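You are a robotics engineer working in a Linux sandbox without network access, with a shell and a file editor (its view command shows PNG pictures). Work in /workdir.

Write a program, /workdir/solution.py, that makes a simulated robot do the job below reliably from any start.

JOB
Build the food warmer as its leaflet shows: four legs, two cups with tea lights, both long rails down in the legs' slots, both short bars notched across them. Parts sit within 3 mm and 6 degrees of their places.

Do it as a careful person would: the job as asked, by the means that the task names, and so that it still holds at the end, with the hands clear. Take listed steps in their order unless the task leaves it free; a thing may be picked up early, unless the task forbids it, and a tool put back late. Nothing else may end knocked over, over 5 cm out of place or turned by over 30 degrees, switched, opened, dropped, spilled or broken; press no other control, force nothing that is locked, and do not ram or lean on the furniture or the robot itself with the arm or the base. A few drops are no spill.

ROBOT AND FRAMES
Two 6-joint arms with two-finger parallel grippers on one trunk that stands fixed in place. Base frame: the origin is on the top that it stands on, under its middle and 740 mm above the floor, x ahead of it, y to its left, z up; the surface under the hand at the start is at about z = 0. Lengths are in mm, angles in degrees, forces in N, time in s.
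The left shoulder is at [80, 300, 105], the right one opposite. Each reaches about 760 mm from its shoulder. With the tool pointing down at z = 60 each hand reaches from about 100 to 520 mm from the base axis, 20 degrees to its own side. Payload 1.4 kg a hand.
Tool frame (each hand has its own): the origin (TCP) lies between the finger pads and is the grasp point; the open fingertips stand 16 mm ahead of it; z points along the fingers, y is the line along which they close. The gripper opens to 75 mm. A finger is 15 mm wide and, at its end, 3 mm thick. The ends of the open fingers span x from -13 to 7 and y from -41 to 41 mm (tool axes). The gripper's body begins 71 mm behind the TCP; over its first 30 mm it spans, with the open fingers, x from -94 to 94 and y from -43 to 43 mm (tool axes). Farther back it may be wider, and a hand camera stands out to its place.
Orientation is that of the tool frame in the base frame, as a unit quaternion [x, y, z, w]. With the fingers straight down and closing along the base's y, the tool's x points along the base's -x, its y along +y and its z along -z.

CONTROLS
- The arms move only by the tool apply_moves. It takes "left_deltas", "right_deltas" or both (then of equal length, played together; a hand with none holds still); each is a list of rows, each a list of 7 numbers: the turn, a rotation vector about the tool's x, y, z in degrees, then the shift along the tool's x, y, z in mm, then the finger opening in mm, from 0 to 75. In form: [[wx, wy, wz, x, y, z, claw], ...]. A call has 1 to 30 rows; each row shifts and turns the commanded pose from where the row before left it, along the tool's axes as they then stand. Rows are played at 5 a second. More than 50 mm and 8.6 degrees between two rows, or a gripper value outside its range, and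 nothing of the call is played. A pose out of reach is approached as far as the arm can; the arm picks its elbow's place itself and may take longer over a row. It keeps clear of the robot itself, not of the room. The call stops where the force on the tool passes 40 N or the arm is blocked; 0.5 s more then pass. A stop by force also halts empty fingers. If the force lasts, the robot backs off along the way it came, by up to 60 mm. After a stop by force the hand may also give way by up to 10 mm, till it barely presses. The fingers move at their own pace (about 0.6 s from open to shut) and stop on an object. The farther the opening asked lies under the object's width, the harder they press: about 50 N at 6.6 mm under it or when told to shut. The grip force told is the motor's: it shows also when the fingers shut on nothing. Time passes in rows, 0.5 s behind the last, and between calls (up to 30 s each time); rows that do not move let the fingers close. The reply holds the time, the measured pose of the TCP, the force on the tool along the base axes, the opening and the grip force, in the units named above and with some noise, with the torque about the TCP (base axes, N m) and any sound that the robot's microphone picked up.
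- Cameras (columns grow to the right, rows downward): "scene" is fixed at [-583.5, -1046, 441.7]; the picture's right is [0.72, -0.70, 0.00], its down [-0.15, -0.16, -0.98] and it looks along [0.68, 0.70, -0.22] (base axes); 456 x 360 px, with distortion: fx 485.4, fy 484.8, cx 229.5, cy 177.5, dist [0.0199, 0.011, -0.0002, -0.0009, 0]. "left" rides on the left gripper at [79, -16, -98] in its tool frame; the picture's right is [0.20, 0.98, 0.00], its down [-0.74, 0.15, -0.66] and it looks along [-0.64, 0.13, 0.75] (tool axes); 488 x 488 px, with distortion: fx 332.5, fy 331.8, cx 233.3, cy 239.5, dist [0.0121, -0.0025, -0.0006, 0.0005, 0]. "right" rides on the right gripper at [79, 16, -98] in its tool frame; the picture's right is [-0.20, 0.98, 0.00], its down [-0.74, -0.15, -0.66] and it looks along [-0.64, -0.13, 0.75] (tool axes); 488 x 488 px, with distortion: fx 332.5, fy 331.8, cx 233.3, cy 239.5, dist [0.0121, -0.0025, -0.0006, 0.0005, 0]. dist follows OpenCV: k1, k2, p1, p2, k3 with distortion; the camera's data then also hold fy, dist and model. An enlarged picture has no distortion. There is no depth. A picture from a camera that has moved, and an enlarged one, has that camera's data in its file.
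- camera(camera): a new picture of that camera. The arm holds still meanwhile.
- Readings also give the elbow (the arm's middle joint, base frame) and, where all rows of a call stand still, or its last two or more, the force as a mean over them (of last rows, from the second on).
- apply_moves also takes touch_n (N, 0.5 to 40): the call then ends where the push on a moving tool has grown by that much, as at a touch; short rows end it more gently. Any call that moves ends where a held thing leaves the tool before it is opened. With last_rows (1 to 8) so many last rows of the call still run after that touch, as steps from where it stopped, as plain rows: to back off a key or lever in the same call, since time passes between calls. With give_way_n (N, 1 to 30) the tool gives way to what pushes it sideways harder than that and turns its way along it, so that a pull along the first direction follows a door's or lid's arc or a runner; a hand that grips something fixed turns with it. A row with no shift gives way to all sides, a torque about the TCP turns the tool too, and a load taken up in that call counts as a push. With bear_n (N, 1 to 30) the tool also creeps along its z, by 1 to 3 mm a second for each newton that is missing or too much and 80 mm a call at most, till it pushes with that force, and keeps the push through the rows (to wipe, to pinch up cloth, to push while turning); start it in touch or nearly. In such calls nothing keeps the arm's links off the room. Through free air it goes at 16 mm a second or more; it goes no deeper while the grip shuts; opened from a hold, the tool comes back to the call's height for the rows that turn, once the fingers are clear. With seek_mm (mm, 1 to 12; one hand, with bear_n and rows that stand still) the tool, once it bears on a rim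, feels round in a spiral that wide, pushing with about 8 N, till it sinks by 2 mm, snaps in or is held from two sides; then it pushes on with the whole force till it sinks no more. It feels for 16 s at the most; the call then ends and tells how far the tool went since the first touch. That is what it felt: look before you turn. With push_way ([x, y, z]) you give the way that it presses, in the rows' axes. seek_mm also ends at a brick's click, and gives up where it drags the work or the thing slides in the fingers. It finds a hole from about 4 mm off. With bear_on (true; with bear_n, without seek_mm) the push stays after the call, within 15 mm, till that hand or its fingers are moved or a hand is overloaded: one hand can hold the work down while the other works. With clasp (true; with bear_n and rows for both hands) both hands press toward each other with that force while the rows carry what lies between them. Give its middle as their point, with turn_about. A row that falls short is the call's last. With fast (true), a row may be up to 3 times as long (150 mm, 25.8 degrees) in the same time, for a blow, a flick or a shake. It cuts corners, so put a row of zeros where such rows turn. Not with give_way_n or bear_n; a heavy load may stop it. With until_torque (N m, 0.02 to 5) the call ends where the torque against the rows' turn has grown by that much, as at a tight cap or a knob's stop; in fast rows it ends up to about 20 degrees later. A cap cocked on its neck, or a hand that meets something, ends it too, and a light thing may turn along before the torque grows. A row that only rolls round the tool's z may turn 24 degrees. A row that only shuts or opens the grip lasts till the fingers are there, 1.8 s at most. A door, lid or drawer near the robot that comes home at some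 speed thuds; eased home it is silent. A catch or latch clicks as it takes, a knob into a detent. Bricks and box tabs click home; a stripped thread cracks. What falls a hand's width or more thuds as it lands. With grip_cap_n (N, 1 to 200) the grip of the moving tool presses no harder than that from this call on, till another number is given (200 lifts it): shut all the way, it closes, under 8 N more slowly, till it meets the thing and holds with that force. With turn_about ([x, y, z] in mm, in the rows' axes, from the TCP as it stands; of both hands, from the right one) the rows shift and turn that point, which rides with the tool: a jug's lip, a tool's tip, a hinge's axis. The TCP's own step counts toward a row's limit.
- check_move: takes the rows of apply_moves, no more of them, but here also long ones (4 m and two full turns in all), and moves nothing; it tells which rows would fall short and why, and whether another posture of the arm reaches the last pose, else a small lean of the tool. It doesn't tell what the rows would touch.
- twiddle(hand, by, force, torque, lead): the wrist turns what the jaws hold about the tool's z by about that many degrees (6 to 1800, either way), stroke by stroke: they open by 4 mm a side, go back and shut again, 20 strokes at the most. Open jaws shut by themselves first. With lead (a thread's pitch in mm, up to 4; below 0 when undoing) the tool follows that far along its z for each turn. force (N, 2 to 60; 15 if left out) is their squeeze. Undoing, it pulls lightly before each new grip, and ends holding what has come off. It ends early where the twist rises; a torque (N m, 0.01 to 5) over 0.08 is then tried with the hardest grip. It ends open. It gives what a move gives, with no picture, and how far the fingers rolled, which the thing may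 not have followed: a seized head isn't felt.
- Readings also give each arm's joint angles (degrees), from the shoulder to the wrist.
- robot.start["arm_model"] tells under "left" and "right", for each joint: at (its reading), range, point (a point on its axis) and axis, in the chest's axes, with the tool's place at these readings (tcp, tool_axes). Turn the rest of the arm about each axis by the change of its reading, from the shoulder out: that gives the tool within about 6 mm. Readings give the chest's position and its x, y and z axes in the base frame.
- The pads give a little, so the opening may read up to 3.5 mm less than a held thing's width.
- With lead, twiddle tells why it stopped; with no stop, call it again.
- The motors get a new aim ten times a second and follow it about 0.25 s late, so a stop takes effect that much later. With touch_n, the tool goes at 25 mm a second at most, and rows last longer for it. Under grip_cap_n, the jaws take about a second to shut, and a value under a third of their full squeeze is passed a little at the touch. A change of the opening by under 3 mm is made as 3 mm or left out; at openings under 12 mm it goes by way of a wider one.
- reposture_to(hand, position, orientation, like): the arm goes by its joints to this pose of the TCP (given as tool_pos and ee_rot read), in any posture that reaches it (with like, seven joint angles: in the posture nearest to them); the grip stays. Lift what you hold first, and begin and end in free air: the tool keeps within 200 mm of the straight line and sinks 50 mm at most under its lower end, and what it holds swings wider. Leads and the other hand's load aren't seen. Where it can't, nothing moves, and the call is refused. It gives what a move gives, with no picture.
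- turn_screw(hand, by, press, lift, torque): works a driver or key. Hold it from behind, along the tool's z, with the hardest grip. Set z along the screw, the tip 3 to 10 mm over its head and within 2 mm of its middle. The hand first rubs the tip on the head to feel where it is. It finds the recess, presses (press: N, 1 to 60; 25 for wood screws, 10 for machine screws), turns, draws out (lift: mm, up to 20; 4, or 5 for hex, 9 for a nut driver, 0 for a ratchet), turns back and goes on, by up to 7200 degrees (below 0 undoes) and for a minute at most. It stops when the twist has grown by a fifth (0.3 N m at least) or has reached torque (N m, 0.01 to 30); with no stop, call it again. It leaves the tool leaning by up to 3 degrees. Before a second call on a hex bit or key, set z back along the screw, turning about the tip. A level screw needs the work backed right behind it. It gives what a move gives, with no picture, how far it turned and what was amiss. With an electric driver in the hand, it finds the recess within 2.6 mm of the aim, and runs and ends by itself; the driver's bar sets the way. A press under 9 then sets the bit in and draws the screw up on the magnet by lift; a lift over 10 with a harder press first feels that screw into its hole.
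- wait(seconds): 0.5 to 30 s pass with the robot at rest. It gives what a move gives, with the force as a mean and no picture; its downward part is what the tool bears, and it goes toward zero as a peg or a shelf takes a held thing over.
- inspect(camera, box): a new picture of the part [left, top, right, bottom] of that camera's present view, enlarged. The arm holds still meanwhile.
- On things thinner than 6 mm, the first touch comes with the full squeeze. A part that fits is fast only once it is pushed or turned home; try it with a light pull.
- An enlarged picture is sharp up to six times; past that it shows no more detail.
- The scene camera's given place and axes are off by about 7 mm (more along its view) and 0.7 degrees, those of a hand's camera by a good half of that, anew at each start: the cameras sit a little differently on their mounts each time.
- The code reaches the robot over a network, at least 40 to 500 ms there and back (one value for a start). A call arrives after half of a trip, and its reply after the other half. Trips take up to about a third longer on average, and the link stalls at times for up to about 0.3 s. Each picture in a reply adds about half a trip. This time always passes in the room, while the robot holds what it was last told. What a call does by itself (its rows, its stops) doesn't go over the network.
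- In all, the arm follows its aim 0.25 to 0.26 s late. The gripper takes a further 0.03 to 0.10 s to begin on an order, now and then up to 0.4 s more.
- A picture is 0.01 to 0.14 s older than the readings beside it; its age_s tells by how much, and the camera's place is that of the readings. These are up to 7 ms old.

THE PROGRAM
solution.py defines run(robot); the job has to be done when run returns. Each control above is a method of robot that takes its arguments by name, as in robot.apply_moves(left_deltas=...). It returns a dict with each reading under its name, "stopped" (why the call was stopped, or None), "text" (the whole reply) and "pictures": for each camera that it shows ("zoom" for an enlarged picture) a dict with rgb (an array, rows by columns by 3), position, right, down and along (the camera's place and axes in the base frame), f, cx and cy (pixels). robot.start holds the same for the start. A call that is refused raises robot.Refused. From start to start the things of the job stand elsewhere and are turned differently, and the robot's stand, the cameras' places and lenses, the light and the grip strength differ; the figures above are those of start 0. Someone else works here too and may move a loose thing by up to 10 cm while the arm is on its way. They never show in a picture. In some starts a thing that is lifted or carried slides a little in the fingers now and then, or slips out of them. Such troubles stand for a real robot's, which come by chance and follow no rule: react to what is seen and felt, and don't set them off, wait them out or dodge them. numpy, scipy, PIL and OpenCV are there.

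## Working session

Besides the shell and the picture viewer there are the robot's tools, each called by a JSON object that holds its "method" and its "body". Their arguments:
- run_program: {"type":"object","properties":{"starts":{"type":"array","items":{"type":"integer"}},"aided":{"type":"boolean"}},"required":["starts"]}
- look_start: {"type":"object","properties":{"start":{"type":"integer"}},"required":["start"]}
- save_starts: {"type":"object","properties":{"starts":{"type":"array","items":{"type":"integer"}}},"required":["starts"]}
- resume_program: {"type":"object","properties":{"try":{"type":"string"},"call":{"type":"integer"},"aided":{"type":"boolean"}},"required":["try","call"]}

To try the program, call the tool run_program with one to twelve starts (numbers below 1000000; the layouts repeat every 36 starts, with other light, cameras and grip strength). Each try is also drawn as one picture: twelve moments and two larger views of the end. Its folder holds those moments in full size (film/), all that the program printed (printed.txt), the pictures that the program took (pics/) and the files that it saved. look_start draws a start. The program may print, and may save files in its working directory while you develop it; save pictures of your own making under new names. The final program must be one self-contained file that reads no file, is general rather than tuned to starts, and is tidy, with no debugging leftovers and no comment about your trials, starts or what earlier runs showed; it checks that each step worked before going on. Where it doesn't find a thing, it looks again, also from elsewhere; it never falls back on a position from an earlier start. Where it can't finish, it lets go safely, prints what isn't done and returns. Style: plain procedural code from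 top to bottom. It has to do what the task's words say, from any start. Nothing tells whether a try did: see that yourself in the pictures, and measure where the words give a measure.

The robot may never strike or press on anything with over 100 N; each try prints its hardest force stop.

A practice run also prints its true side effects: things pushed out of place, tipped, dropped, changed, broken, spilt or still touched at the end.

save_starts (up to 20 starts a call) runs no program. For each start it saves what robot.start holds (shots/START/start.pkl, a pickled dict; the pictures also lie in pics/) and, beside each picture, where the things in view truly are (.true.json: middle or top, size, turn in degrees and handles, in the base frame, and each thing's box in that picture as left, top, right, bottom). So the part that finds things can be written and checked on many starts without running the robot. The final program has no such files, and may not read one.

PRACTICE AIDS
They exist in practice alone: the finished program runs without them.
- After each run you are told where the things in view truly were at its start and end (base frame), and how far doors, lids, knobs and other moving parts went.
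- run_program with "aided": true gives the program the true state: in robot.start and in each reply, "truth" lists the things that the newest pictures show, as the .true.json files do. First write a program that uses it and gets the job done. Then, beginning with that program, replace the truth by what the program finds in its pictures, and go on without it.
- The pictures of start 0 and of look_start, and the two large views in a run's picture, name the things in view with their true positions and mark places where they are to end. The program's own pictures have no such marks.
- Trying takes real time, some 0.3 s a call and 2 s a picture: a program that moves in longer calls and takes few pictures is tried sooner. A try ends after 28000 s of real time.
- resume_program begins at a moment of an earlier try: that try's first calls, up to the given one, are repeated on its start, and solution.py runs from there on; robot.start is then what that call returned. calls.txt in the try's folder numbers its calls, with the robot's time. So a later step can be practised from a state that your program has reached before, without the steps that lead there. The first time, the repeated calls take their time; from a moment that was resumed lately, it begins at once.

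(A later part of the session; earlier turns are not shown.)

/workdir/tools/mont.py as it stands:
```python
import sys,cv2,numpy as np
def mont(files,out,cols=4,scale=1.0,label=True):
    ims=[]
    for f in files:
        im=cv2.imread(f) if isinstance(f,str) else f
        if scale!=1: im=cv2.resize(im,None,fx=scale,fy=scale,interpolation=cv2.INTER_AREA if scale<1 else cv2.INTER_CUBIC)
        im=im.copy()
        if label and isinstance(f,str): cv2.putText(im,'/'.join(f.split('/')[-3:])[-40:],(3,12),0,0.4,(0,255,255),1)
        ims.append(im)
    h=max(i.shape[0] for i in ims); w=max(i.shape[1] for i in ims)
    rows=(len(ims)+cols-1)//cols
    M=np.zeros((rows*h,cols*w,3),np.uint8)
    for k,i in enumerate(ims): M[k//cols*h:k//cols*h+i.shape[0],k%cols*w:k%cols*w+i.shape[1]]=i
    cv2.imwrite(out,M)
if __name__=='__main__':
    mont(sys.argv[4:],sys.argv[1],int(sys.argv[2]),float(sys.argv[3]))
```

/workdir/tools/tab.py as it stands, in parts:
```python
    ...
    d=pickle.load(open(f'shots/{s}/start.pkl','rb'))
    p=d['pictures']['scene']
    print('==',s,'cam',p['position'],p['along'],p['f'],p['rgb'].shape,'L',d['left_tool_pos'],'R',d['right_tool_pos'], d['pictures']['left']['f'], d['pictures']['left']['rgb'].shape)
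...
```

{"method": "run_program", "body": {"starts": [4], "aided": true}}

```text
start 4: the program ran to its end; ended at 1 s after 8 calls; force stops 0; side effects: none; picture: runs/004_start4/film.png
truly, at the start (base frame, mm): cast iron warmer base middle [250.0, 327.0, 18.0], turned -85.0 degrees; slotted brass leg middle [320.0, 608.0, 52.0], turned -89.0 degrees; slotted brass leg middle [384.0, 609.0, 52.0], turned 1.0 degrees; slotted brass leg middle [321.0, 544.0, 52.0], turned 1.0 degrees; slotted brass leg middle [385.0, 545.0, 52.0], turned -89.0 degrees; long steel rail middle [169.0, 9.0, 12.0], turned -130.0 degrees; short copper bar middle [228.0, 159.0, 12.0], turned 0.0 degrees; red candle cup middle [461.0, 492.0, 10.0], turned -175.0 degrees; tea light middle [29.0, 497.0, 12.0], turned 132.0 degrees; long steel rail middle [407.0, 73.0, 20.0], turned -89.0 degrees; short copper bar middle [527.0, 291.0, 12.0], turned 143.0 degrees; red candle cup middle [540.0, 562.0, 10.0], turned -34.0 degrees; tea light middle [216.0, 528.0, 12.0], turned -47.0 degrees; plunger handle middle [342.0, -305.0, 16.0], turned -90.0 degrees; nozzle clip middle [237.0, -320.0, 14.0], turned -90.0 degrees; square post middle [434.0, -345.0, 104.0], turned -90.0 degrees
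truly, at the end (base frame, mm): cast iron warmer base middle [250.0, 327.0, 18.0], turned -85.0 degrees; slotted brass leg middle [320.0, 608.0, 52.0], turned -89.0 degrees; slotted brass leg middle [384.0, 609.0, 52.0], turned 1.0 degrees; slotted brass leg middle [321.0, 544.0, 52.0], turned 1.0 degrees; slotted brass leg middle [385.0, 545.0, 52.0], turned -89.0 degrees; long steel rail middle [169.0, 9.0, 12.0], turned -130.0 degrees; short copper bar middle [228.0, 159.0, 12.0], turned 0.0 degrees; red candle cup middle [461.0, 492.0, 10.0], turned -175.0 degrees; tea light middle [29.0, 497.0, 12.0], turned 132.0 degrees; long steel rail middle [407.0, 73.0, 20.0], turned -89.0 degrees; short copper bar middle [527.0, 291.0, 12.0], turned 143.0 degrees; red candle cup middle [540.0, 562.0, 10.0], turned -34.0 degrees; tea light middle [216.0, 528.0, 12.0], turned -47.0 degrees; plunger handle middle [342.0, -305.0, 16.0], turned -90.0 degrees; nozzle clip middle [237.0, -320.0, 14.0], turned -90.0 degrees; square post middle [434.0, -345.0, 104.0], turned -90.0 degrees
2.06 times; it has an f, cx and cy of its own
{'position': array([  -1.3,   25. , 1071.9]), 'right': array([ 0.5244, -0.8515,  0.    ]), 'down': array([-0.7999, -0.4926, -0.3428]), 'along': array([ 0.2919,  0.1797, -0.9394]), 'f': 791.0, 'cx': -23.5, 'cy': 282.3, 'age_s': 0.116, 'rgb': (360, 456, 3)}
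```

```bash
cd /workdir; ls -R runs/004_start4 | head -50; cat runs/004_start4/calls.txt; python tools/mont.py pics/m.png 4 1 runs/004_start4/pics/00[1-8]*.png
```

```text
runs/004_start4:
calls.txt
film
film.png
pics
printed.txt
solution.py

runs/004_start4/film:
00_0s.png
01_0s.png
02_0s.png
03_0s.png
04_0s.png
05_0s.png
06_1s.png
07_1s.png
08_1s.png
09_1s.png
10_1s.png
11_1s.png

runs/004_start4/pics:
000_left.json
000_left.png
000_right.json
000_right.png
000_scene.json
000_scene.png
001_zoom.json
001_zoom.png
002_zoom.json
002_zoom.png
003_zoom.json
003_zoom.png
004_zoom.json
004_zoom.png
005_zoom.json
005_zoom.png
006_zoom.json
006_zoom.png
007_zoom.json
007_zoom.png
008_zoom.json
008_zoom.png
1 0.1 s inspect
2 0.2 s inspect
3 0.2 s inspect
4 0.4 s inspect
5 0.5 s inspect
6 0.6 s inspect
7 0.7 s inspect
8 0.8 s inspect
```

View /workdir/pics/m.png

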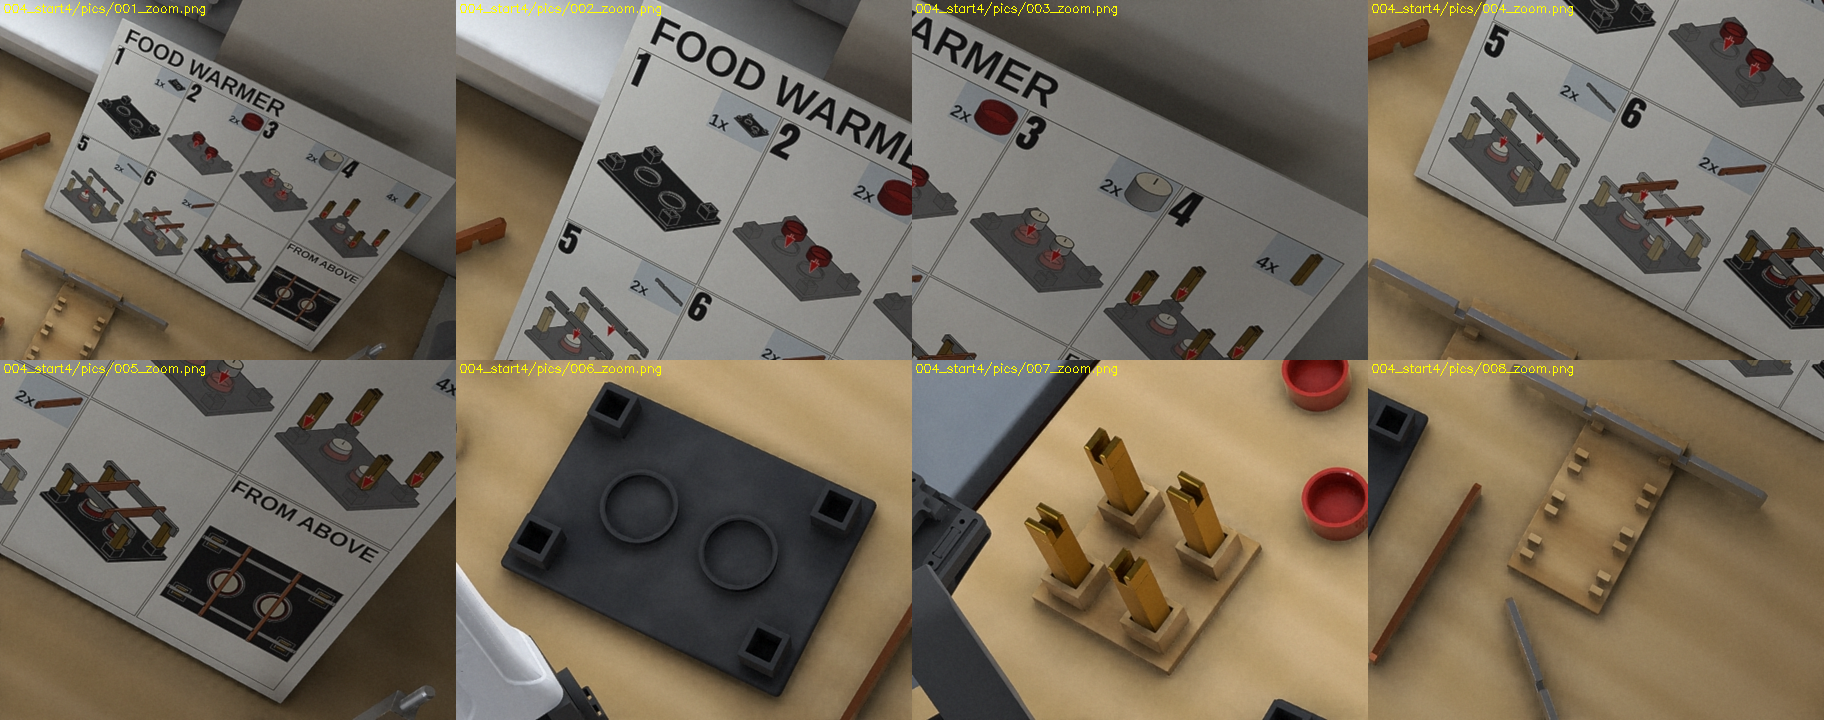

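View /workdir/runs/004_start4/film.png

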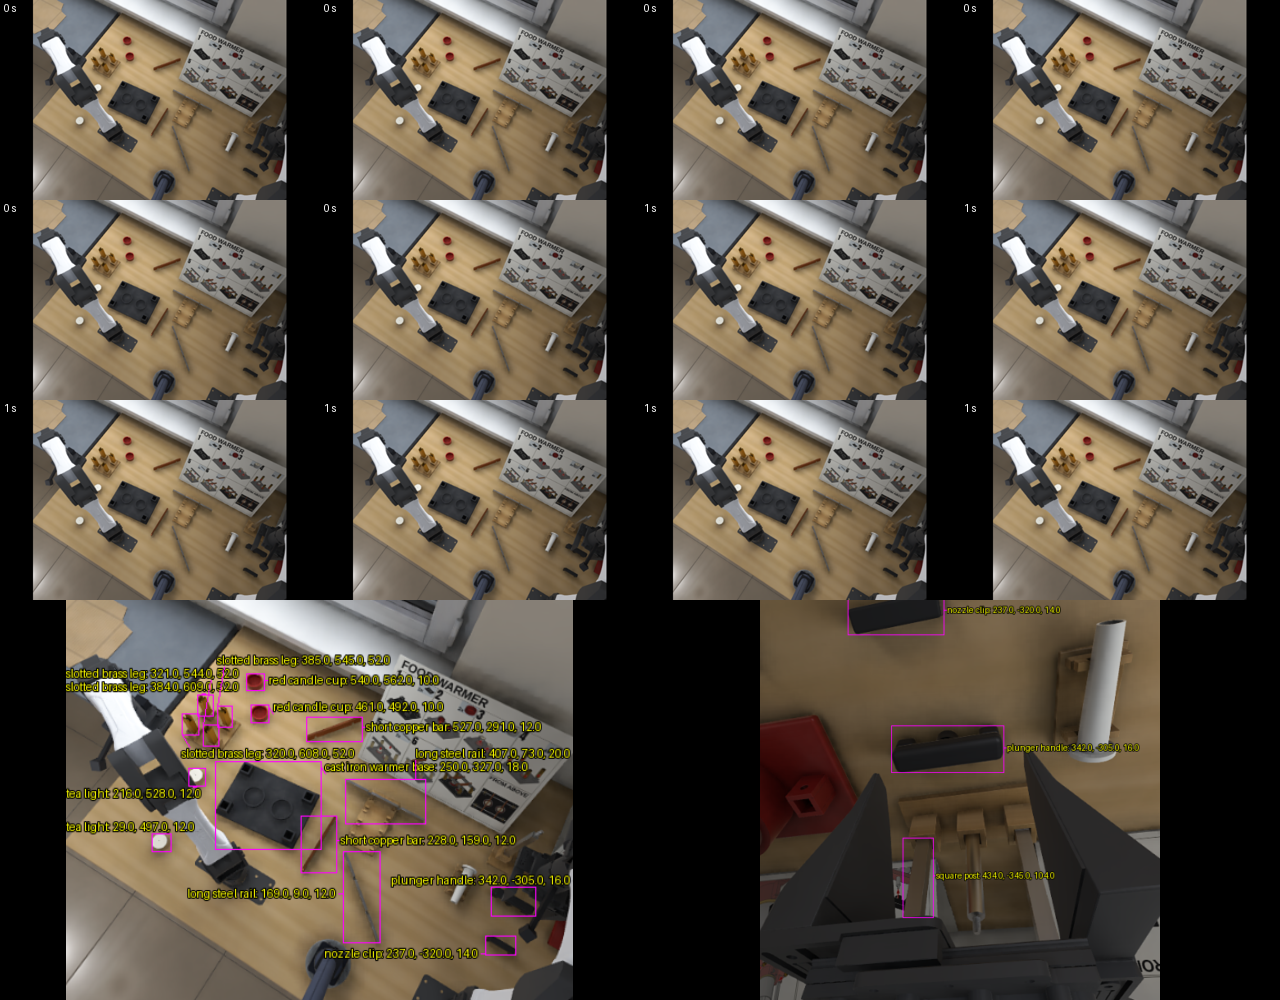

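```bash
cd /workdir; cat > solution.py <<'E'
import numpy as np, time, os, sys
def run(robot):
    print(os.getcwd(), os.listdir('.'), sys.version, os.cpu_count())
    print([a for a in dir(robot) if not a.startswith('_')])
    print(robot.start.keys())
    print(robot.start['truth'])
    t=time.time()
    r=robot.apply_moves(left_deltas=[[0,0,0,0,0,-20,75]]*3)
    print(time.time()-t, r.keys(), r['pictures'].keys()); print(r['text'])
    t=time.time()
    r=robot.check_move(left_deltas=[[0,0,0,-100,0,0,75]]*3)
    print(time.time()-t, r.keys()); print(r['text'])
    t=time.time()
    r=robot.camera(camera='left')
    print(time.time()-t, r.keys()); print(r['text'])
    t=time.time()
    r=robot.wait(seconds=1)
    print(time.time()-t, r.keys()); print(r['text'])
    t=time.time()
    r=robot.inspect(camera='left',box=[100,100,300,300])
    print(time.time()-t, r.keys()); print(r['text']); print({k:(v.shape if k=='rgb' else v) for k,v in r['pictures']['zoom'].items()})
    t=time.time()
    r=robot.reposture_to(hand='left',position=[300,150,150],orientation=[0,1,0,0])
    print(time.time()-t, r.keys()); print(r['text'])
    t=time.time()
    r=robot.apply_moves(left_deltas=[[0,0,0,0,0,0,75]]*3)
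    print(time.time()-t, r.keys(), r['pictures'].keys()); print(r['text'])
    r=robot.apply_moves(left_deltas=[[0,0,0,0,0,20,0]]*10,touch_n=5)
    print(time.time()-t, r.keys(), r['pictures'].keys()); print(r['text'])
    r=robot.camera(camera='left')
    print(r['truth'])
E
```

```text
(no output)
```

{"method": "run_program", "body": {"starts": [0], "aided": true}}

```text
start 0: the program ran to its end; ended at 13 s after 9 calls; force stops 0; side effects: none; picture: runs/005_start0/film.png
truly, at the start (base frame, mm): cast iron warmer base middle [347.0, 20.0, 18.0], turned -80.0 degrees; slotted brass leg middle [424.0, 292.0, 52.0], turned -104.0 degrees; slotted brass leg middle [486.0, 277.0, 52.0], turned -14.0 degrees; slotted brass leg middle [409.0, 230.0, 52.0], turned -14.0 degrees; slotted brass leg middle [471.0, 215.0, 52.0], turned -104.0 degrees; long steel rail middle [233.0, -299.0, 12.0], turned -96.0 degrees; short copper bar middle [139.0, -109.0, 12.0], turned -102.0 degrees; red candle cup middle [305.0, 284.0, 10.0], turned 53.0 degrees; tea light middle [156.0, 156.0, 12.0], turned 61.0 degrees; long steel rail middle [520.0, 27.0, 12.0], turned -79.0 degrees; short copper bar middle [350.0, -273.0, 20.0], turned -91.0 degrees; red candle cup middle [207.0, -82.0, 10.0], turned 89.0 degrees; tea light middle [317.0, 365.0, 12.0], turned 96.0 degrees; bar rack middle [370.0, -273.0, 9.0], turned -91.0 degrees; leg rack middle [447.0, 254.0, 14.0], turned -104.0 degrees; warmer leaflet middle [583.0, -315.0, 133.0], turned -90.0 degrees
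truly, at the end (base frame, mm): cast iron warmer base middle [347.0, 20.0, 18.0], turned -80.0 degrees; slotted brass leg middle [424.0, 292.0, 52.0], turned -104.0 degrees; slotted brass leg middle [486.0, 277.0, 52.0], turned -14.0 degrees; slotted brass leg middle [409.0, 230.0, 52.0], turned -14.0 degrees; slotted brass leg middle [471.0, 215.0, 52.0], turned -104.0 degrees; long steel rail middle [233.0, -299.0, 12.0], turned -96.0 degrees; short copper bar middle [139.0, -109.0, 12.0], turned -102.0 degrees; red candle cup middle [305.0, 284.0, 10.0], turned 53.0 degrees; tea light middle [156.0, 156.0, 12.0], turned 61.0 degrees; long steel rail middle [520.0, 27.0, 12.0], turned -79.0 degrees; short copper bar middle [350.0, -273.0, 20.0], turned -91.0 degrees; red candle cup middle [207.0, -82.0, 10.0], turned 89.0 degrees; tea light middle [317.0, 365.0, 12.0], turned 96.0 degrees; bar rack middle [370.0, -273.0, 9.0], turned -91.0 degrees; warmer leaflet middle [583.0, -315.0, 133.0], turned -90.0 degrees; leg rack middle [447.0, 254.0, 14.0], turned -104.0 degrees
[-0.2, 0.1, 104.9]
chest axes: [[1.0, 0.0, 0.0], [0.0, 1.0, 0.0], [0.0, 0.0, 1.0]]
stopped in row 8 (left hand): the force on the tool changed by as much as was asked; the commanded pose now lies on the row's line, as far along as the tool got
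[{'name': 'cast iron warmer base', 'centre': [347.0, 20.0, 18.0], 'size': [224.0, 160.0, 35.0], 'yaw': -80.0, 'tilt': 0, 'foot_top_z': [0.0, 35.0]}, {'name': 'slotted brass leg', 'centre': [424.0, 292.0, 52.0], 'size': [18.0, 18.0, 88.0], 'yaw': -104.0, 'tilt': 0, 'foot_top_z': [8.0, 96.0]}, {'name': 'slotted brass leg', 'centre': [486.0, 277.0, 52.0], 'size': [18.0, 18.0, 88.0], 'yaw': -14.0, 'tilt': 0, 'foot_top_z': [8.0, 96.0]}, {'name': 'slotted brass leg', 'centre': [409.0, 230.0, 52.0], 'size': [18.0, 18.0, 88.0], 'yaw': -14.0, 'tilt': 0, 'foot_top_z': [8.0, 96.0]}, {'name': 'slotted brass leg', 'centre': [471.0, 215.0, 52.0], 'size': [18.0, 18.0, 88.0], 'yaw': -104.0, 'tilt': 0, 'foot_top_z': [8.0, 96.0]}, {'name': 'long steel rail', 'centre': [233.0, -299.0, 12.0], 'size': [224.0, 6.0, 24.0], 'yaw': -96.0, 'tilt': 0, 'foot_top_z': [0.0, 24.0]}, {'name': 'short copper bar', 'centre': [139.0, -109.0, 12.0], 'size': [160.0, 6.0, 24.0], 'yaw': -102.0, 'tilt': 0, 'foot_top_z': [0.0, 24.0]}, {'name': 'red candle cup', 'centre': [305.0, 284.0, 10.0], 'size': [47.0, 47.0, 20.0], 'yaw': 53.0, 'tilt': 0, 'foot_top_z': [0.0, 20.0]}, {'name': 'tea light', 'centre': [156.0, 156.0, 12.0], 'size': [38.0, 38.0, 24.0], 'yaw': 61.0, 'tilt': 0, 'foot_top_z': [0.0, 24.0]}, {'name': 'long steel rail', 'centre': [520.0, 27.0, 12.0], 'size': [224.0, 6.0, 24.0], 'yaw': -79.0, 'tilt': 0, 'foot_top_z': [0.0, 24.0]}, {'name': 'short copper bar', 'centre': [350.0, -273.0, 20.0], 'size': [160.0, 6.0, 24.0], 'yaw': -91.0, 'tilt': 0, 'foot_top_z': [8.0, 32.0]}, {'name': 'red candle cup', 'centre': [207.0, -82.0, 10.0], 'size': [47.0, 47.0, 20.0], 'yaw': 89.0, 'tilt': 0, 'foot_top_z': [0.0, 20.0]}, {'name': 'tea light', 'centre': [317.0, 365.0, 12.0], 'size': [38.0, 38.0, 24.0], 'yaw': 96.0, 'tilt':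 0, 'foot_top_z': [0.0, 24.0]}, {'name': 'bar rack', 'centre': [370.0, -273.0, 9.0], 'size': [80.0, 160.0, 18.0], 'yaw': -91.0, 'tilt': 0, 'foot_top_z': [0.0, 18.0]}, {'name': 'warmer leaflet', 'centre': [583.0, -315.0, 133.0], 'size': [420.0, 193.0, 265.0], 'yaw': -90.0, 'tilt': 0, 'foot_top_z': [0.0, 265.0]}, {'name': 'leg rack', 'centre': [447.0, 254.0, 14.0], 'size': [112.0, 112.0, 28.0], 'yaw': -104.0, 'tilt': 0, 'foot_top_z': [0.0, 28.0]}]
```

```bash
cd /workdir; cut -c1-600 runs/005_start0/printed.txt | grep -v '^chest\|^right_\|elbow' | head -120; cat runs/005_start0/calls.txt; ls runs/005_start0 runs/005_start0/pics
```

```text
/workdir/runs/005_start0 ['.link', 'solution.py', 'printed.txt', 'pics'] 3.13.15 (main, Aug  5 2026, 12:25:43) [GCC 15.3.0] 2
['Refused', 'start']
[{'name': 'cast iron warmer base', 'centre': [347.0, 20.0, 18.0], 'size': [224.0, 160.0, 35.0], 'yaw': -80.0, 'tilt': 0, 'foot_top_z': [0.0, 35.0]}, {'name': 'slotted brass leg', 'centre': [424.0, 292.0, 52.0], 'size': [18.0, 18.0, 88.0], 'yaw': -104.0, 'tilt': 0, 'foot_top_z': [8.0, 96.0]}, {'name': 'slotted brass leg', 'centre': [486.0, 277.0, 52.0], 'size': [18.0, 18.0, 88.0], 'yaw': -14.0, 'tilt': 0, 'foot_top_z': [8.0, 96.0]}, {'name': 'slotted brass leg', 'centre': [409.0, 230.0, 52.0], 'size': [18.0, 18.0, 88.0], 'yaw': -14.0, 'tilt': 0, 'foot_top_z': [8.0, 96.0]}, {'name': 'slotted bra
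time: 1.3
left_tool_pos: [400.4, 292.1, 156.5]
left_ee_rot: [-0.003, 1.0, -0.011, 0.014]
left_wrist_force: [-4.5, -0.3, -2.4]
left_ft_torque: [-0.02, -0.07, 0.02]
left_opening: 75.0
left_gripper_force: 0.1
left_joint angles: [0.6, 25.0, 0.0, 66.5, 86.9, 88.8, 1.0]
left hand out of reach, approached as far as the arm can: row 3 (row 3: joint 4 at its end (1 is at the shoulder); short by 21.0 mm and 0.0 degrees)
left joints allow a turn about the tool's z of: [120.0, -120.0]
0.2455275058746338 dict_keys(['stopped', 'text', 'left hand would fall short', 'truth', 'pictures'])
left hand would fall short: row 1, 2, 3 (row 1: joint 4 at its end (1 is at the shoulder); short by 96.0 mm and 0.0 degrees; no clear posture reaches the last pose from here)
1.0085628032684326 dict_keys(['stopped', 'text', 'taken', 'truth', 'pictures'])
taken
time: 3.3
left_tool_pos: [400.6, 292.1, 156.6]
left_ee_rot: [-0.003, 1.0, -0.011, 0.014]
left_wrist_force: [-2.7, -0.1, -2.1]
left_mean force: [-3.52, -0.08, -2.01]
left_ft_torque: [0.02, -0.06, -0.02]
left_opening: 75.0
left_gripper_force: 0.0
left_joint angles: [0.6, 25.0, 0.0, 66.5, 86.9, 88.7, 1.0]
0.6727674007415771 dict_keys(['stopped', 'text', '2.44 times; it has an f, cx and cy of its own', 'truth', 'pictures'])
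2.44 times; it has an f, cx and cy of its own
{'position': array([319.3, 278. , 253.1]), 'right': array([-0.2084,  0.9776, -0.0282]), 'down': array([0.7184, 0.1725, 0.6739]), 'along': array([ 0.6638,  0.1202, -0.7382]), 'f': 810.9, 'cx': 324.9, 'cy': 340.0, 'age_s': 0.1, 'rgb': (488, 488, 3)}
time: 4.7
left_tool_pos: [296.8, 151.1, 150.4]
left_ee_rot: [0.022, 1.0, -0.001, -0.018]
left_wrist_force: [3.0, -2.1, 3.0]
left_ft_torque: [0.02, 0.07, -0.02]
left_opening: 75.0
left_gripper_force: 0.1
left_joint angles: [27.7, 12.1, 0.0, 85.8, 84.0, 88.9, 25.1]
time: 5.9
left_tool_pos: [297.6, 148.4, 149.1]
left_ee_rot: [0.006, 1.0, -0.002, -0.016]
left_wrist_force: [3.3, -2.9, 2.3]
left_mean force: [3.58, -1.62, 2.16]
left_ft_torque: [-0.03, 0.09, -0.04]
left_opening: 75.0
left_gripper_force: 0.1
left_joint angles: [27.8, 12.1, 0.0, 86.1, 83.3, 88.9, 27.1]
left joints allow a turn about the tool's z of: [150.0, -90.0]
time: 12.8
left_tool_pos: [298.3, 146.5, 16.6]
left_ee_rot: [0.004, 1.0, -0.01, -0.002]
left_wrist_force: [-0.7, 0.8, 1.0]
left_ft_torque: [-0.05, -0.02, -0.07]
left_opening: 0.0
left_gripper_force: 38.6
left_joint angles: [28.1, 15.4, 0.0, 112.5, 51.8, 88.9, 27.5]
left joints allow a turn about the tool's z of: [150.0, -90.0]
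stopped in row 8 (left hand): the force on the tool changed by as much as was asked; the commanded pose now lies on the row's line, as far along as the tool got
[{'name': 'cast iron warmer base', 'centre': [347.0, 20.0, 18.0], 'size': [224.0, 160.0, 35.0], 'yaw': -80.0, 'tilt': 0, 'foot_top_z': [0.0, 35.0]}, {'name': 'slotted brass leg', 'centre': [424.0, 292.0, 52.0], 'size': [18.0, 18.0, 88.0], 'yaw': -104.0, 'tilt': 0, 'foot_top_z': [8.0, 96.0]}, {'name': 'slotted brass leg', 'centre': [486.0, 277.0, 52.0], 'size': [18.0, 18.0, 88.0], 'yaw': -14.0, 'tilt': 0, 'foot_top_z': [8.0, 96.0]}, {'name': 'slotted brass leg', 'centre': [409.0, 230.0, 52.0], 'size': [18.0, 18.0, 88.0], 'yaw': -14.0, 'tilt': 0, 'foot_top_z': [8.0, 96.0]}, {'name': 'slotted bra
1 1.3 s apply_moves
2 1.4 s check_move
3 1.6 s camera
4 3.3 s wait
5 3.4 s inspect
6 4.7 s reposture_to
7 5.9 s apply_moves
8 12.8 s apply_moves
9 12.9 s camera
runs/005_start0:
calls.txt
film
film.png
pics
printed.txt
solution.py

runs/005_start0/pics:
000_left.json
000_left.png
000_right.json
000_right.png
000_scene.json
000_scene.png
003_left.json
003_left.png
005_zoom.json
005_zoom.png
011_left.json
011_left.png
```

```bash
cd /workdir; cat > tools/kin.py <<'E'
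import numpy as np, pickle
from scipy.spatial.transform import Rotation as Rot
def fk(m,q,chest=(0,0,105.)):
    R=np.eye(3); t=np.zeros(3)
    for a,p,q0,qq in zip(m['axis'],m['point'],m['at'],q):
        a=np.array(a); p=np.array(p)
        Rj=Rot.from_rotvec(a*np.radians(qq-q0)).as_matrix()
        t=t+R@(p-Rj@p); R=R@Rj
    return R@np.array(m['tcp'])+t+chest, R@np.array(m['tool_axes']).T
if __name__=='__main__':
    np.set_printoptions(precision=3,suppress=True)
    d=pickle.load(open('shots/0/start.pkl','rb')); m=d['arm_model']['left']
    for q,p,e in [([0.6, 25.0, 0.0, 66.5, 86.9, 88.8, 1.0],[400.4, 292.1, 156.5],[-0.003, 1.0, -0.011, 0.014]),([27.7, 12.1, 0.0, 85.8, 84.0, 88.9, 25.1],[296.8, 151.1, 150.4],[0.022, 1.0, -0.001, -0.018]),([28.1, 15.4, 0.0, 112.5, 51.8, 88.9, 27.5],[298.3, 146.5, 16.6],[0.004, 1.0, -0.01, -0.002])]:
        pp,R=fk(m,q); print(pp-p,np.degrees((Rot.from_matrix(R)*Rot.from_quat(e).inv()).as_rotvec()))
    for s in [0,1,4,11,31]:
      d=pickle.load(open(f'shots/{s}/start.pkl','rb'))
      for h in ['left','right']:
        m=d['arm_model'][h]
        # zero configuration
        q0=[0,0,0,90,0,90,0]
        R=np.eye(3); t=np.zeros(3); out=[]
        for a,p,qa,qq in zip(m['axis'],m['point'],m['at'],q0):
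            a=np.array(a); p=np.array(p); out.append((R@p+t,R@a))
            Rj=Rot.from_rotvec(a*np.radians(qq-qa)).as_matrix()
            t=t+R@(p-Rj@p); R=R@Rj
        print(s,h,[ (np.round(p,1).tolist(),np.round(a,2).tolist()) for p,a in out], fk(m,q0,(0,0,0)))
E
python tools/kin.py
```

```text
[ 0.348  0.055 -0.053] [0.039 0.024 0.03 ]
[-0.409  0.079  0.022] [-0.023  0.13  -0.07 ]
[-0.195 -0.314 -0.333] [ 0.035  0.017 -0.154]
0 left [([60.0, 300.0, -40.9], [0.0, 0.0, -1.0]), ([80.0, 300.0, 0.0], [0.0, 1.0, 0.0]), ([80.0, 300.0, 0.0], [0.0, 0.0, 0.0]), ([80.0, 300.0, 264.0], [0.0, 1.0, 0.0]), ([325.0, 300.0, 324.0], [0.0, 1.0, 0.0]), ([399.0, 299.9, 363.5], [0.0, -0.0, 1.0]), ([434.3, 299.9, 324.0], [-1.0, -0.0, 0.0])] (array([565.319, 299.968, 279.981]), array([[-0.,  0.,  1.],
       [ 0.,  1.,  0.],
       [-1.,  0., -0.]]))
0 right [([60.0, -300.0, -40.9], [0.0, 0.0, 1.0]), ([80.0, -300.0, 0.0], [0.0, 1.0, 0.0]), ([80.0, -300.0, 0.0], [0.0, 0.0, 0.0]), ([80.0, -299.9, 264.0], [0.0, 1.0, 0.0]), ([325.0, -300.0, 324.0], [0.0, 1.0, -0.0]), ([398.9, -300.0, 363.5], [0.0, -0.0, -1.0]), ([434.3, -300.0, 324.0], [1.0, -0.0, 0.0])] (array([ 565.232, -300.005,  280.006]), array([[ 0.,  0.,  1.],
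       [-0.,  1., -0.],
       [-1., -0.,  0.]]))
1 left [([60.0, 300.0, -40.9], [0.0, 0.0, -1.0]), ([80.0, 299.9, 0.0], [-0.0, 1.0, 0.0]), ([80.0, 299.9, 0.0], [0.0, 0.0, 0.0]), ([80.0, 300.0, 264.0], [-0.0, 1.0, -0.0]), ([325.0, 300.0, 324.0], [-0.0, 1.0, -0.0]), ([399.0, 300.0, 363.5], [0.0, 0.0, 1.0]), ([434.3, 300.1, 324.0], [-1.0, -0.0, 0.0])] (array([565.238, 300.036, 279.954]), array([[-0., -0.,  1.],
       [-0.,  1.,  0.],
       [-1., -0., -0.]]))
1 right [([60.0, -300.0, -40.9], [0.0, 0.0, 1.0]), ([80.0, -300.0, 0.0], [-0.0, 1.0, 0.0]), ([80.0, -300.0, 0.0], [0.0, 0.0, 0.0]), ([79.9, -300.0, 264.0], [-0.0, 1.0, 0.0]), ([324.9, -300.0, 324.0], [-0.0, 1.0, 0.0]), ([398.9, -300.0, 363.6], [0.0, -0.0, -1.0]), ([434.2, -300.0, 324.1], [1.0, -0.0, 0.0])] (array([ 565.174, -299.987,  280.09 ]), array([[ 0.,  0.,  1.],
       [-0.,  1., -0.],
       [-1., -0.,  0.]]))
4 left [([60.0, 300.0, -40.9], [0.0, 0.0, -1.0]), ([79.9, 300.0, 0.0], [0.0, 1.0, 0.0]), ([79.9, 300.0, 0.0], [0.0, 0.0, 0.0]), ([80.0, 299.9, 264.1], [0.0, 1.0, -0.0]), ([325.0, 300.0, 324.1], [0.0, 1.0, 0.0]), ([399.1, 300.0, 363.5], [0.0, 0.0, 1.0]), ([434.3, 299.9, 324.1], [-1.0, 0.0, -0.0])] (array([565.344, 299.914, 280.045]), array([[ 0.,  0.,  1.],
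       [-0.,  1., -0.],
       [-1., -0.,  0.]]))
4 right [([60.0, -300.0, -40.9], [0.0, 0.0, 1.0]), ([80.0, -300.0, 0.0], [-0.0, 1.0, 0.0]), ([80.0, -300.0, 0.0], [0.0, 0.0, 0.0]), ([80.0, -300.0, 264.0], [-0.0, 1.0, -0.0]), ([324.9, -300.0, 324.1], [-0.0, 1.0, 0.0]), ([398.9, -300.0, 363.6], [0.0, 0.0, -1.0]), ([434.2, -300.0, 324.1], [1.0, 0.0, 0.0])] (array([ 565.304, -300.004,  280.174]), array([[ 0., -0.,  1.],
       [-0.,  1.,  0.],
       [-1., -0.,  0.]]))
11 left [([60.0, 300.0, -40.9], [0.0, 0.0, -1.0]), ([80.0, 300.0, 0.0], [-0.0, 1.0, 0.0]), ([80.0, 300.0, 0.0], [0.0, 0.0, 0.0]), ([80.0, 300.0, 264.1], [-0.0, 1.0, 0.0]), ([325.0, 300.0, 324.1], [-0.0, 1.0, 0.0]), ([399.1, 300.0, 363.6], [-0.0, 0.0, 1.0]), ([434.3, 300.0, 324.1], [-1.0, 0.0, -0.0])] (array([565.317, 300.077, 280.098]), array([[ 0., -0.,  1.],
       [ 0.,  1., -0.],
       [-1.,  0.,  0.]]))
11 right [([60.0, -300.0, -40.9], [0.0, 0.0, 1.0]), ([80.0, -300.0, 0.0], [-0.0, 1.0, 0.0]), ([80.0, -300.0, 0.0], [0.0, 0.0, 0.0]), ([80.0, -300.0, 264.1], [-0.0, 1.0, -0.0]), ([325.0, -300.0, 324.0], [-0.0, 1.0, 0.0]), ([398.9, -300.0, 363.6], [0.0, 0.0, -1.0]), ([434.3, -300.0, 324.0], [1.0, 0.0, 0.0])] (array([ 565.305, -299.952,  280.034]), array([[ 0., -0.,  1.],
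       [ 0.,  1.,  0.],
       [-1., -0.,  0.]]))
31 left [([60.0, 300.0, -40.9], [0.0, 0.0, -1.0]), ([80.0, 300.0, -0.0], [-0.0, 1.0, 0.0]), ([80.0, 300.0, -0.0], [0.0, 0.0, 0.0]), ([80.0, 300.0, 264.0], [-0.0, 1.0, 0.0]), ([325.0, 299.9, 324.1], [-0.0, 1.0, 0.0]), ([399.0, 300.0, 363.6], [0.0, 0.0, 1.0]), ([434.3, 300.0, 324.0], [-1.0, 0.0, 0.0])] (array([565.307, 300.01 , 280.062]), array([[-0.,  0.,  1.],
       [ 0.,  1., -0.],
       [-1.,  0., -0.]]))
31 right [([60.0, -300.0, -40.9], [0.0, 0.0, 1.0]), ([80.0, -300.0, -0.0], [0.0, 1.0, 0.0]), ([80.0, -300.0, -0.0], [0.0, 0.0, 0.0]), ([80.0, -300.0, 264.1], [0.0, 1.0, -0.0]), ([325.0, -299.9, 324.1], [0.0, 1.0, 0.0]), ([399.1, -300.0, 363.5], [0.0, -0.0, -1.0]), ([434.3, -300.0, 324.0], [1.0, 0.0, 0.0])] (array([ 565.356, -299.935,  280.081]), array([[ 0., -0.,  1.],
       [ 0.,  1.,  0.],
       [-1.,  0.,  0.]]))
```

```bash
cd /workdir; cat > tools/dev.py <<'E'
import numpy as np, pickle, time
from scipy.spatial.transform import Rotation as Rot
np.set_printoptions(precision=2,suppress=True,linewidth=160)
SIDE={'left':1,'right':-1}
def rx(a): a=np.radians(a); c,s=np.cos(a),np.sin(a); return np.array([[1,0,0],[0,c,-s],[0,s,c]])
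def ry(a): a=np.radians(a); c,s=np.cos(a),np.sin(a); return np.array([[c,0,s],[0,1,0],[-s,0,c]])
def rz(a): a=np.radians(a); c,s=np.cos(a),np.sin(a); return np.array([[c,-s,0],[s,c,0],[0,0,1]])
T0=np.array([[0,0,1.],[0,1,0],[-1,0,0]])
def pose(R,p):
    T=np.eye(4); T[:3,:3]=R; T[:3,3]=p; return T
def fk(h,q):
    s=SIDE[h]; A=rz(-s*q[0]); p=np.array([60,300*s,105.])+A@[20,0,0]
    A=A@ry(q[1]); p=p+A@[0,0,264]
    A=A@ry(q[3]-90); p=p+A@[245,0,60]
    A=A@ry(q[4]); p=p+A@[74,0,0]
    A=A@rz(s*(q[5]-90))@rx(-s*q[6])@T0
    return pose(A,p+A@[44,0,166.3])
def ik(h,T):
    s=SIDE[h]; R=T[:3,:3]; W=T[:3,3]-R@[44,0,166.3]-[60,300*s,105.]
    az=np.degrees(np.arctan2(W[1],W[0])); A=rz(az); W=A.T@W; M=A.T@R@T0.T
    yaw=np.degrees(np.arcsin(np.clip(M[1,0],-1,1))); pit=np.degrees(np.arctan2(-M[2,0],M[0,0]))
    N=rz(-yaw)@ry(-pit)@M; roll=np.degrees(np.arctan2(N[2,1],N[1,1]))
    P=W-ry(pit)@[74,0,0]-[20,0,0]; d=np.hypot(P[0],P[2]); L=np.hypot(245,60)
    c=(d*d-264**2-L*L)/(2*264*L)
    if abs(c)>1: return None
    e=np.arccos(c); q2=np.degrees(np.arctan2(P[0],P[2])-np.arctan2(L*np.sin(e),264+L*np.cos(e)))
    q3=np.degrees(e+np.arctan2(60,245))
    return np.array([-s*az,q2,0,q3,pit-(q2+q3-90),90+s*yaw,-s*roll])
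LO=np.array([-148,-88,-1e3,2,-88,2,-118.]); HI=np.array([173,118,1e3,175,88,178,118.])
def margin(h,T):
    q=ik(h,T)
    return -99 if q is None else min((q-LO).min(),(HI-q).min())
DOWN=np.diag([-1.,1,-1])
def tool(p,yaw=0,tilt=0,lean=0): return pose(rz(yaw)@ry(-tilt)@rx(lean)@DOWN,p)
def read(r,h): return pose(Rot.from_quat(r[h+'_ee_rot']).as_matrix(),r[h+'_tool_pos'])
def rv(R): return np.degrees(Rot.from_matrix(R[:3,:3]).as_rotvec())
class Dev:
    def __init__(s,robot):
        s.r=robot; s.last=dict(robot.start); s.log=[]; s.cmd={h:read(robot.start,h) for h in SIDE}; s.claw={h:75 for h in SIDE}
    def upd(s,r,tag=None):
        s.last.update({k:v for k,v in r.items() if k not in('pictures',)}); 
        s.log.append(dict(tag=tag,read={k:v for k,v in s.last.items() if k not in('text','arm_model','pictures')},pic=r.get('pictures'),cmd={h:s.cmd[h].copy() for h in SIDE}))
        return r
    def save(s): pickle.dump(s.log,open('log.pkl','wb'))
    def go(s,h,T):
        r=s.r.reposture_to(hand=h,position=T[:3,3].tolist(),orientation=Rot.from_matrix(T[:3,:3]).as_quat().tolist(),like=ik(h,T).tolist()); s.cmd[h]=T.copy()
        if r['stopped']: print('stopped',r['stopped'])
        return s.upd(r,'go')
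    def line(s,h,T,claw=None,step=30,ang=7,hold=0,**kw):
        if claw is not None: s.claw[h]=claw
        C=s.cmd[h]; w=rv(C[:3,:3].T@T[:3,:3]); d=T[:3,3]-C[:3,3]
        n=int(max(1,np.ceil(np.linalg.norm(d)/step),np.ceil(np.linalg.norm(w)/ang)))
        rows=[]; R=C[:3,:3]
        for i in range(n):
            rows.append([*(w/n),*(R.T@d/n),s.claw[h]]); R=R@Rot.from_rotvec(np.radians(w/n)).as_matrix()
        rows+=[[0,0,0,0,0,0,s.claw[h]]]*hold
        for i in range(0,len(rows),30):
            r=s.r.apply_moves(**{h+'_deltas':[list(map(float,x)) for x in rows[i:i+30]]},**kw)
            if r['stopped']: print('stopped',r['stopped']); break
        if 'out of reach' in r['text']: print([l for l in r['text'].split('\n') if 'reach' in l])
        s.cmd[h]=T.copy()
        return s.upd(r,'line')
    def wait(s,t=0.5): return s.upd(s.r.wait(seconds=t),'wait')
    def pic(s,c,tag='pic'): return s.upd(s.r.camera(camera=c),tag)
    def zoom(s,c,box,tag='zoom'): return s.upd(s.r.inspect(camera=c,box=[float(b) for b in box]),tag)
    def err(s,h):
        T=read(s.last,h); C=s.cmd[h]
        return T[:3,3]-C[:3,3], rv(T[:3,:3]@C[:3,:3].T)
def project(pic,P):
    d=np.asarray(P,float)-pic['position']; z=d@pic['along']
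    return np.stack([pic['cx']+pic['f']*(d@pic['right'])/z,pic['cy']+pic['f']*(d@pic['down'])/z],-1)
def cam_of(h,T):
    s=SIDE[h]; R=np.array([[0.2*s,0.98,0],[-0.74,0.15*s,-0.66],[-0.64,0.13*s,0.75]])
    R=T[:3,:3]@R.T
    return dict(position=T[:3,3]+T[:3,:3]@[79,-16*s,-98],right=R[:,0],down=R[:,1],along=R[:,2],f=332.5,cx=233.3,cy=239.5)
E
python - <<'E'
import sys; sys.path.insert(0,'tools')
from dev import *
for h,q in [('left',[28.1, 15.4, 0.0, 112.5, 51.8, 88.9, 27.5]),('right',[0.5, 25.6, 0.0, 73.9, 81.1, 89.0, 1.0]),('right',[20,30,0,80,40,50,60])]:
    T=fk(h,q); print(T[:3,3],Rot.from_matrix(T[:3,:3]).as_quat(),ik(h,T))
# reach map: for radius, z: feasible tilt range at roll 0 with 4 deg margin
for z in [10,30,60,100,130,160,200,250]:
    row=[]
    for r in [60,100,150,200,250,300,350,400,450,500,550,600,650]:
        ok=[t for t in range(-60,91,2) if margin('left',tool([60+r,300,z],0,t))>4 and ik('left',tool([60+r,300,z],0,t))[3]>25]
        row.append('%d:%s'%(r,'%d..%d'%(ok[0],ok[-1]) if ok else '-'))
    print(z,' '.join(row))
E
```

```text
[298.14 146.2   16.29] [ 0.01  1.   -0.01 -0.  ] [ 28.1  15.4   0.  112.5  51.8  88.9  27.5]
[ 399.06 -293.37  122.04] [ 0.    1.    0.01 -0.01] [ 0.5 25.6  0.  73.9 81.1 89.   1. ]
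[457.13 -10.64 142.02] [ 0.23  0.88  0.41 -0.03] [20. 30.  0. 80. 40. 50. 60.]
10 60:-60..28 100:-60..36 150:-54..46 200:-44..48 250:-34..52 300:-26..62 350:-18..76 400:-10..78 450:-2..82 500:8..86 550:20..90 600:32..90 650:44..90
30 60:-60..30 100:-60..38 150:-48..48 200:-38..52 250:-30..56 300:-22..64 350:-16..78 400:-8..82 450:0..84 500:10..88 550:22..90 600:32..90 650:44..90
60 60:-60..34 100:-48..42 150:-38..52 200:-30..62 250:-24..64 300:-18..70 350:-12..82 400:-4..86 450:4..88 500:12..90 550:24..90 600:36..90 650:46..90
100 60:-6..34 100:-20..46 150:-22..56 200:-18..68 250:-14..74 300:-10..78 350:-4..88 400:2..90 450:8..90 500:18..90 550:28..90 600:38..90 650:50..90
130 60:28..34 100:0..50 150:-8..60 200:-8..72 250:-8..80 300:-4..84 350:0..90 400:6..90 450:12..90 500:20..90 550:32..90 600:42..90 650:52..90
160 60:- 100:16..50 150:4..66 200:0..76 250:0..88 300:2..90 350:6..90 400:10..90 450:16..90 500:26..90 550:36..90 600:46..90 650:56..90
200 60:- 100:32..50 150:18..72 200:12..82 250:10..90 300:12..90 350:14..90 400:18..90 450:24..90 500:32..90 550:40..90 600:50..90 650:60..90
250 60:- 100:44..50 150:32..74 200:26..90 250:22..90 300:22..90 350:24..90 400:26..90 450:32..90 500:40..90 550:48..90 600:58..90 650:66..90
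```

```bash
cd /workdir; cat > solution.py <<'E'
import sys; sys.path.insert(0,'/workdir/tools')
from dev import *
def view(D,h,target,yaw,tilt,dist,off=(0,-90),size=0,tag=''):
    T=tool([0,0,0],yaw,tilt); c=cam_of(h,T)
    d=c['along']+c['right']*off[0]/332+c['down']*off[1]/332; d/=np.linalg.norm(d)
    T[:3,3]=np.array(target)-d*dist-c['position']
    print(tag,T[:3,3],margin(h,T))
    if margin(h,T)<2: return
    D.go(h,T); D.wait(0.5); r=D.pic(h,tag)
    if size:
        u,v=project(r['pictures'][h],target); s=size/dist*332/2
        D.zoom(h,[max(0,u-s),max(0,v-s),min(488,u+s),min(488,v+s)],tag)
def run(robot):
    D=Dev(robot)
    D.line('left',tool([400,292,170],0,15))
    D.line('right',tool([330,-292,170],0,15))
    view(D,'left',[347,20,10],-10,10,270,(0,-130),0,'base')
    view(D,'left',[347,20,10],-45,5,250,(0,-120),0,'base')
    view(D,'left',[347,20,10],-80,5,250,(0,-120),0,'base')
    view(D,'left',[275,100,25],-10,0,190,(0,-150),70,'socket')
    view(D,'left',[275,100,25],-50,20,190,(0,-100),70,'socket')
    view(D,'left',[341,55,15],-10,0,190,(0,-150),90,'ring')
    view(D,'left',[341,55,15],-50,25,190,(0,-60),90,'ring')
    view(D,'left',[305,284,10],-10,0,190,(0,-150),70,'cup')
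    view(D,'left',[305,284,10],-10,25,190,(0,-60),70,'cup')
    view(D,'left',[317,365,10],0,0,190,(0,-150),70,'light')
    view(D,'left',[317,365,10],0,25,190,(0,-60),70,'light')
    view(D,'left',[409,230,90],-14,10,200,(0,-120),60,'leg')
    view(D,'left',[424,292,90],-14,25,200,(0,-60),60,'leg')
    view(D,'left',[447,254,40],-14,15,260,(0,-100),170,'legs')
    view(D,'left',[447,254,40],20,25,260,(0,-40),170,'legs')
    D.go('left',tool([300,292,170],0,15))
    view(D,'right',[233,-299,12],0,0,250,(0,-130),0,'rail')
    view(D,'right',[350,-273,20],0,15,220,(0,-80),190,'bar')
    view(D,'right',[520,27,12],20,35,270,(0,-60),260,'rail')
    view(D,'right',[526,-5,12],20,35,200,(0,-60),80,'rail')
    view(D,'right',[537,-61,12],20,35,200,(0,-60),80,'rail')
    view(D,'right',[350,-333,20],0,20,200,(0,-60),80,'bar')
    for c in (75,50,30,15,0):
        D.line('right',tool([250,-200,120],0,5),c,hold=5); D.pic('right','claw%d'%c)
    D.save()
E
```

```text
(no output)
```

{"method": "run_program", "body": {"starts": [0], "aided": true}}

```text
start 0: the program crashed; ended at 25 s after 32 calls; force stops 0; side effects: none; picture: runs/006_start0/film.png
truly, at the start (base frame, mm): cast iron warmer base middle [347.0, 20.0, 18.0], turned -80.0 degrees; slotted brass leg middle [424.0, 292.0, 52.0], turned -104.0 degrees; slotted brass leg middle [486.0, 277.0, 52.0], turned -14.0 degrees; slotted brass leg middle [409.0, 230.0, 52.0], turned -14.0 degrees; slotted brass leg middle [471.0, 215.0, 52.0], turned -104.0 degrees; long steel rail middle [233.0, -299.0, 12.0], turned -96.0 degrees; short copper bar middle [139.0, -109.0, 12.0], turned -102.0 degrees; red candle cup middle [305.0, 284.0, 10.0], turned 53.0 degrees; tea light middle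 [156.0, 156.0, 12.0], turned 61.0 degrees; long steel rail middle [520.0, 27.0, 12.0], turned -79.0 degrees; short copper bar middle [350.0, -273.0, 20.0], turned -91.0 degrees; red candle cup middle [207.0, -82.0, 10.0], turned 89.0 degrees; tea light middle [317.0, 365.0, 12.0], turned 96.0 degrees; bar rack middle [370.0, -273.0, 9.0], turned -91.0 degrees; leg rack middle [447.0, 254.0, 14.0], turned -104.0 degrees; warmer leaflet middle [583.0, -315.0, 133.0], turned -90.0 degrees
truly, at the end (base frame, mm): cast iron warmer base middle [347.0, 20.0, 18.0], turned -80.0 degrees; slotted brass leg middle [424.0, 292.0, 52.0], turned -104.0 degrees; slotted brass leg middle [486.0, 277.0, 52.0], turned -14.0 degrees; slotted brass leg middle [409.0, 230.0, 52.0], turned -14.0 degrees; slotted brass leg middle [471.0, 215.0, 52.0], turned -104.0 degrees; long steel rail middle [233.0, -299.0, 12.0], turned -96.0 degrees; short copper bar middle [139.0, -109.0, 12.0], turned -102.0 degrees; red candle cup middle [305.0, 284.0, 10.0], turned 53.0 degrees; tea light middle [156.0, 156.0, 12.0], turned 61.0 degrees; long steel rail middle [520.0, 27.0, 12.0], turned -79.0 degrees; short copper bar middle [350.0, -273.0, 20.0], turned -91.0 degrees; red candle cup middle [207.0, -82.0, 10.0], turned 89.0 degrees; tea light middle [317.0, 365.0, 12.0], turned 96.0 degrees; leg rack middle [447.0, 254.0, 14.0], turned -104.0 degrees; bar rack middle [370.0, -273.0, 9.0], turned -91.0 degrees; white nozzle middle [311.0, -486.0, 28.0], turned -90.0 degrees
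base [310.79  24.37 162.48] 5.652905266227734
base [331.03  33.3  144.05] 3.7402939045483805
base [341.55  40.05 144.05] 3.072448875240525
socket [301.4  100.61 109.11] 13.398626834088233
socket [260.5  118.06  96.76] 37.98664472070105
ring [367.4   55.61  99.11] 6.047305871064623
ring [311.31  85.2   67.4 ] 51.319450253259134
cup [331.4  284.61  94.11] 18.74988713701552
cup [262.84 288.05  62.4 ] 33.86350300070396
Traceback (most recent call last):
  File "solution.py", line 25, in run
    view(D,'left',[305,284,10],-10,25,190,(0,-60),70,'cup')
    ~~~~^^^^^^^^^^^^^^^^^^^^^^^^^^^^^^^^^^^^^^^^^^^^^^^^^^^
  File "solution.py", line 9, in view
    D.go(h,T); D.wait(0.5); r=D.pic(h,tag)
    ~~~~^^^^^
  File "/workdir/tools/dev.py", line 46, in go
    r=s.r.reposture_to(hand=h,position=T[:3,3].tolist(),orientation=Rot.from_matrix(T[:3,:3]).as_quat().tolist(),like=ik(h,T).tolist()); s.cmd[h]=T.copy()
Refused: it found no way there; nothing moved
```

```bash
cd /workdir; python - <<'E'
s=open('solution.py').read()
s=s.replace("D.go(h,T); D.wait(0.5)","D.line(h,T,hold=2); print('   err',*D.err(h))")
s=s.replace("D.go('left',tool([300,292,170],0,15))","D.line('left',tool([300,292,170],0,15))")
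s=s.replace("view(D,'left',[305,284,10],-10,25,190,(0,-60),70,'cup')","view(D,'left',[305,284,10],-10,20,200,(0,-70),70,'cup')")
s=s.replace("    view(D,'left',[409,230,90]","    D.line('left',tool([280,330,150],0,15))\n    view(D,'left',[409,230,90]")
open('solution.py','w').write(s)
E
```

```text
(no output)
```

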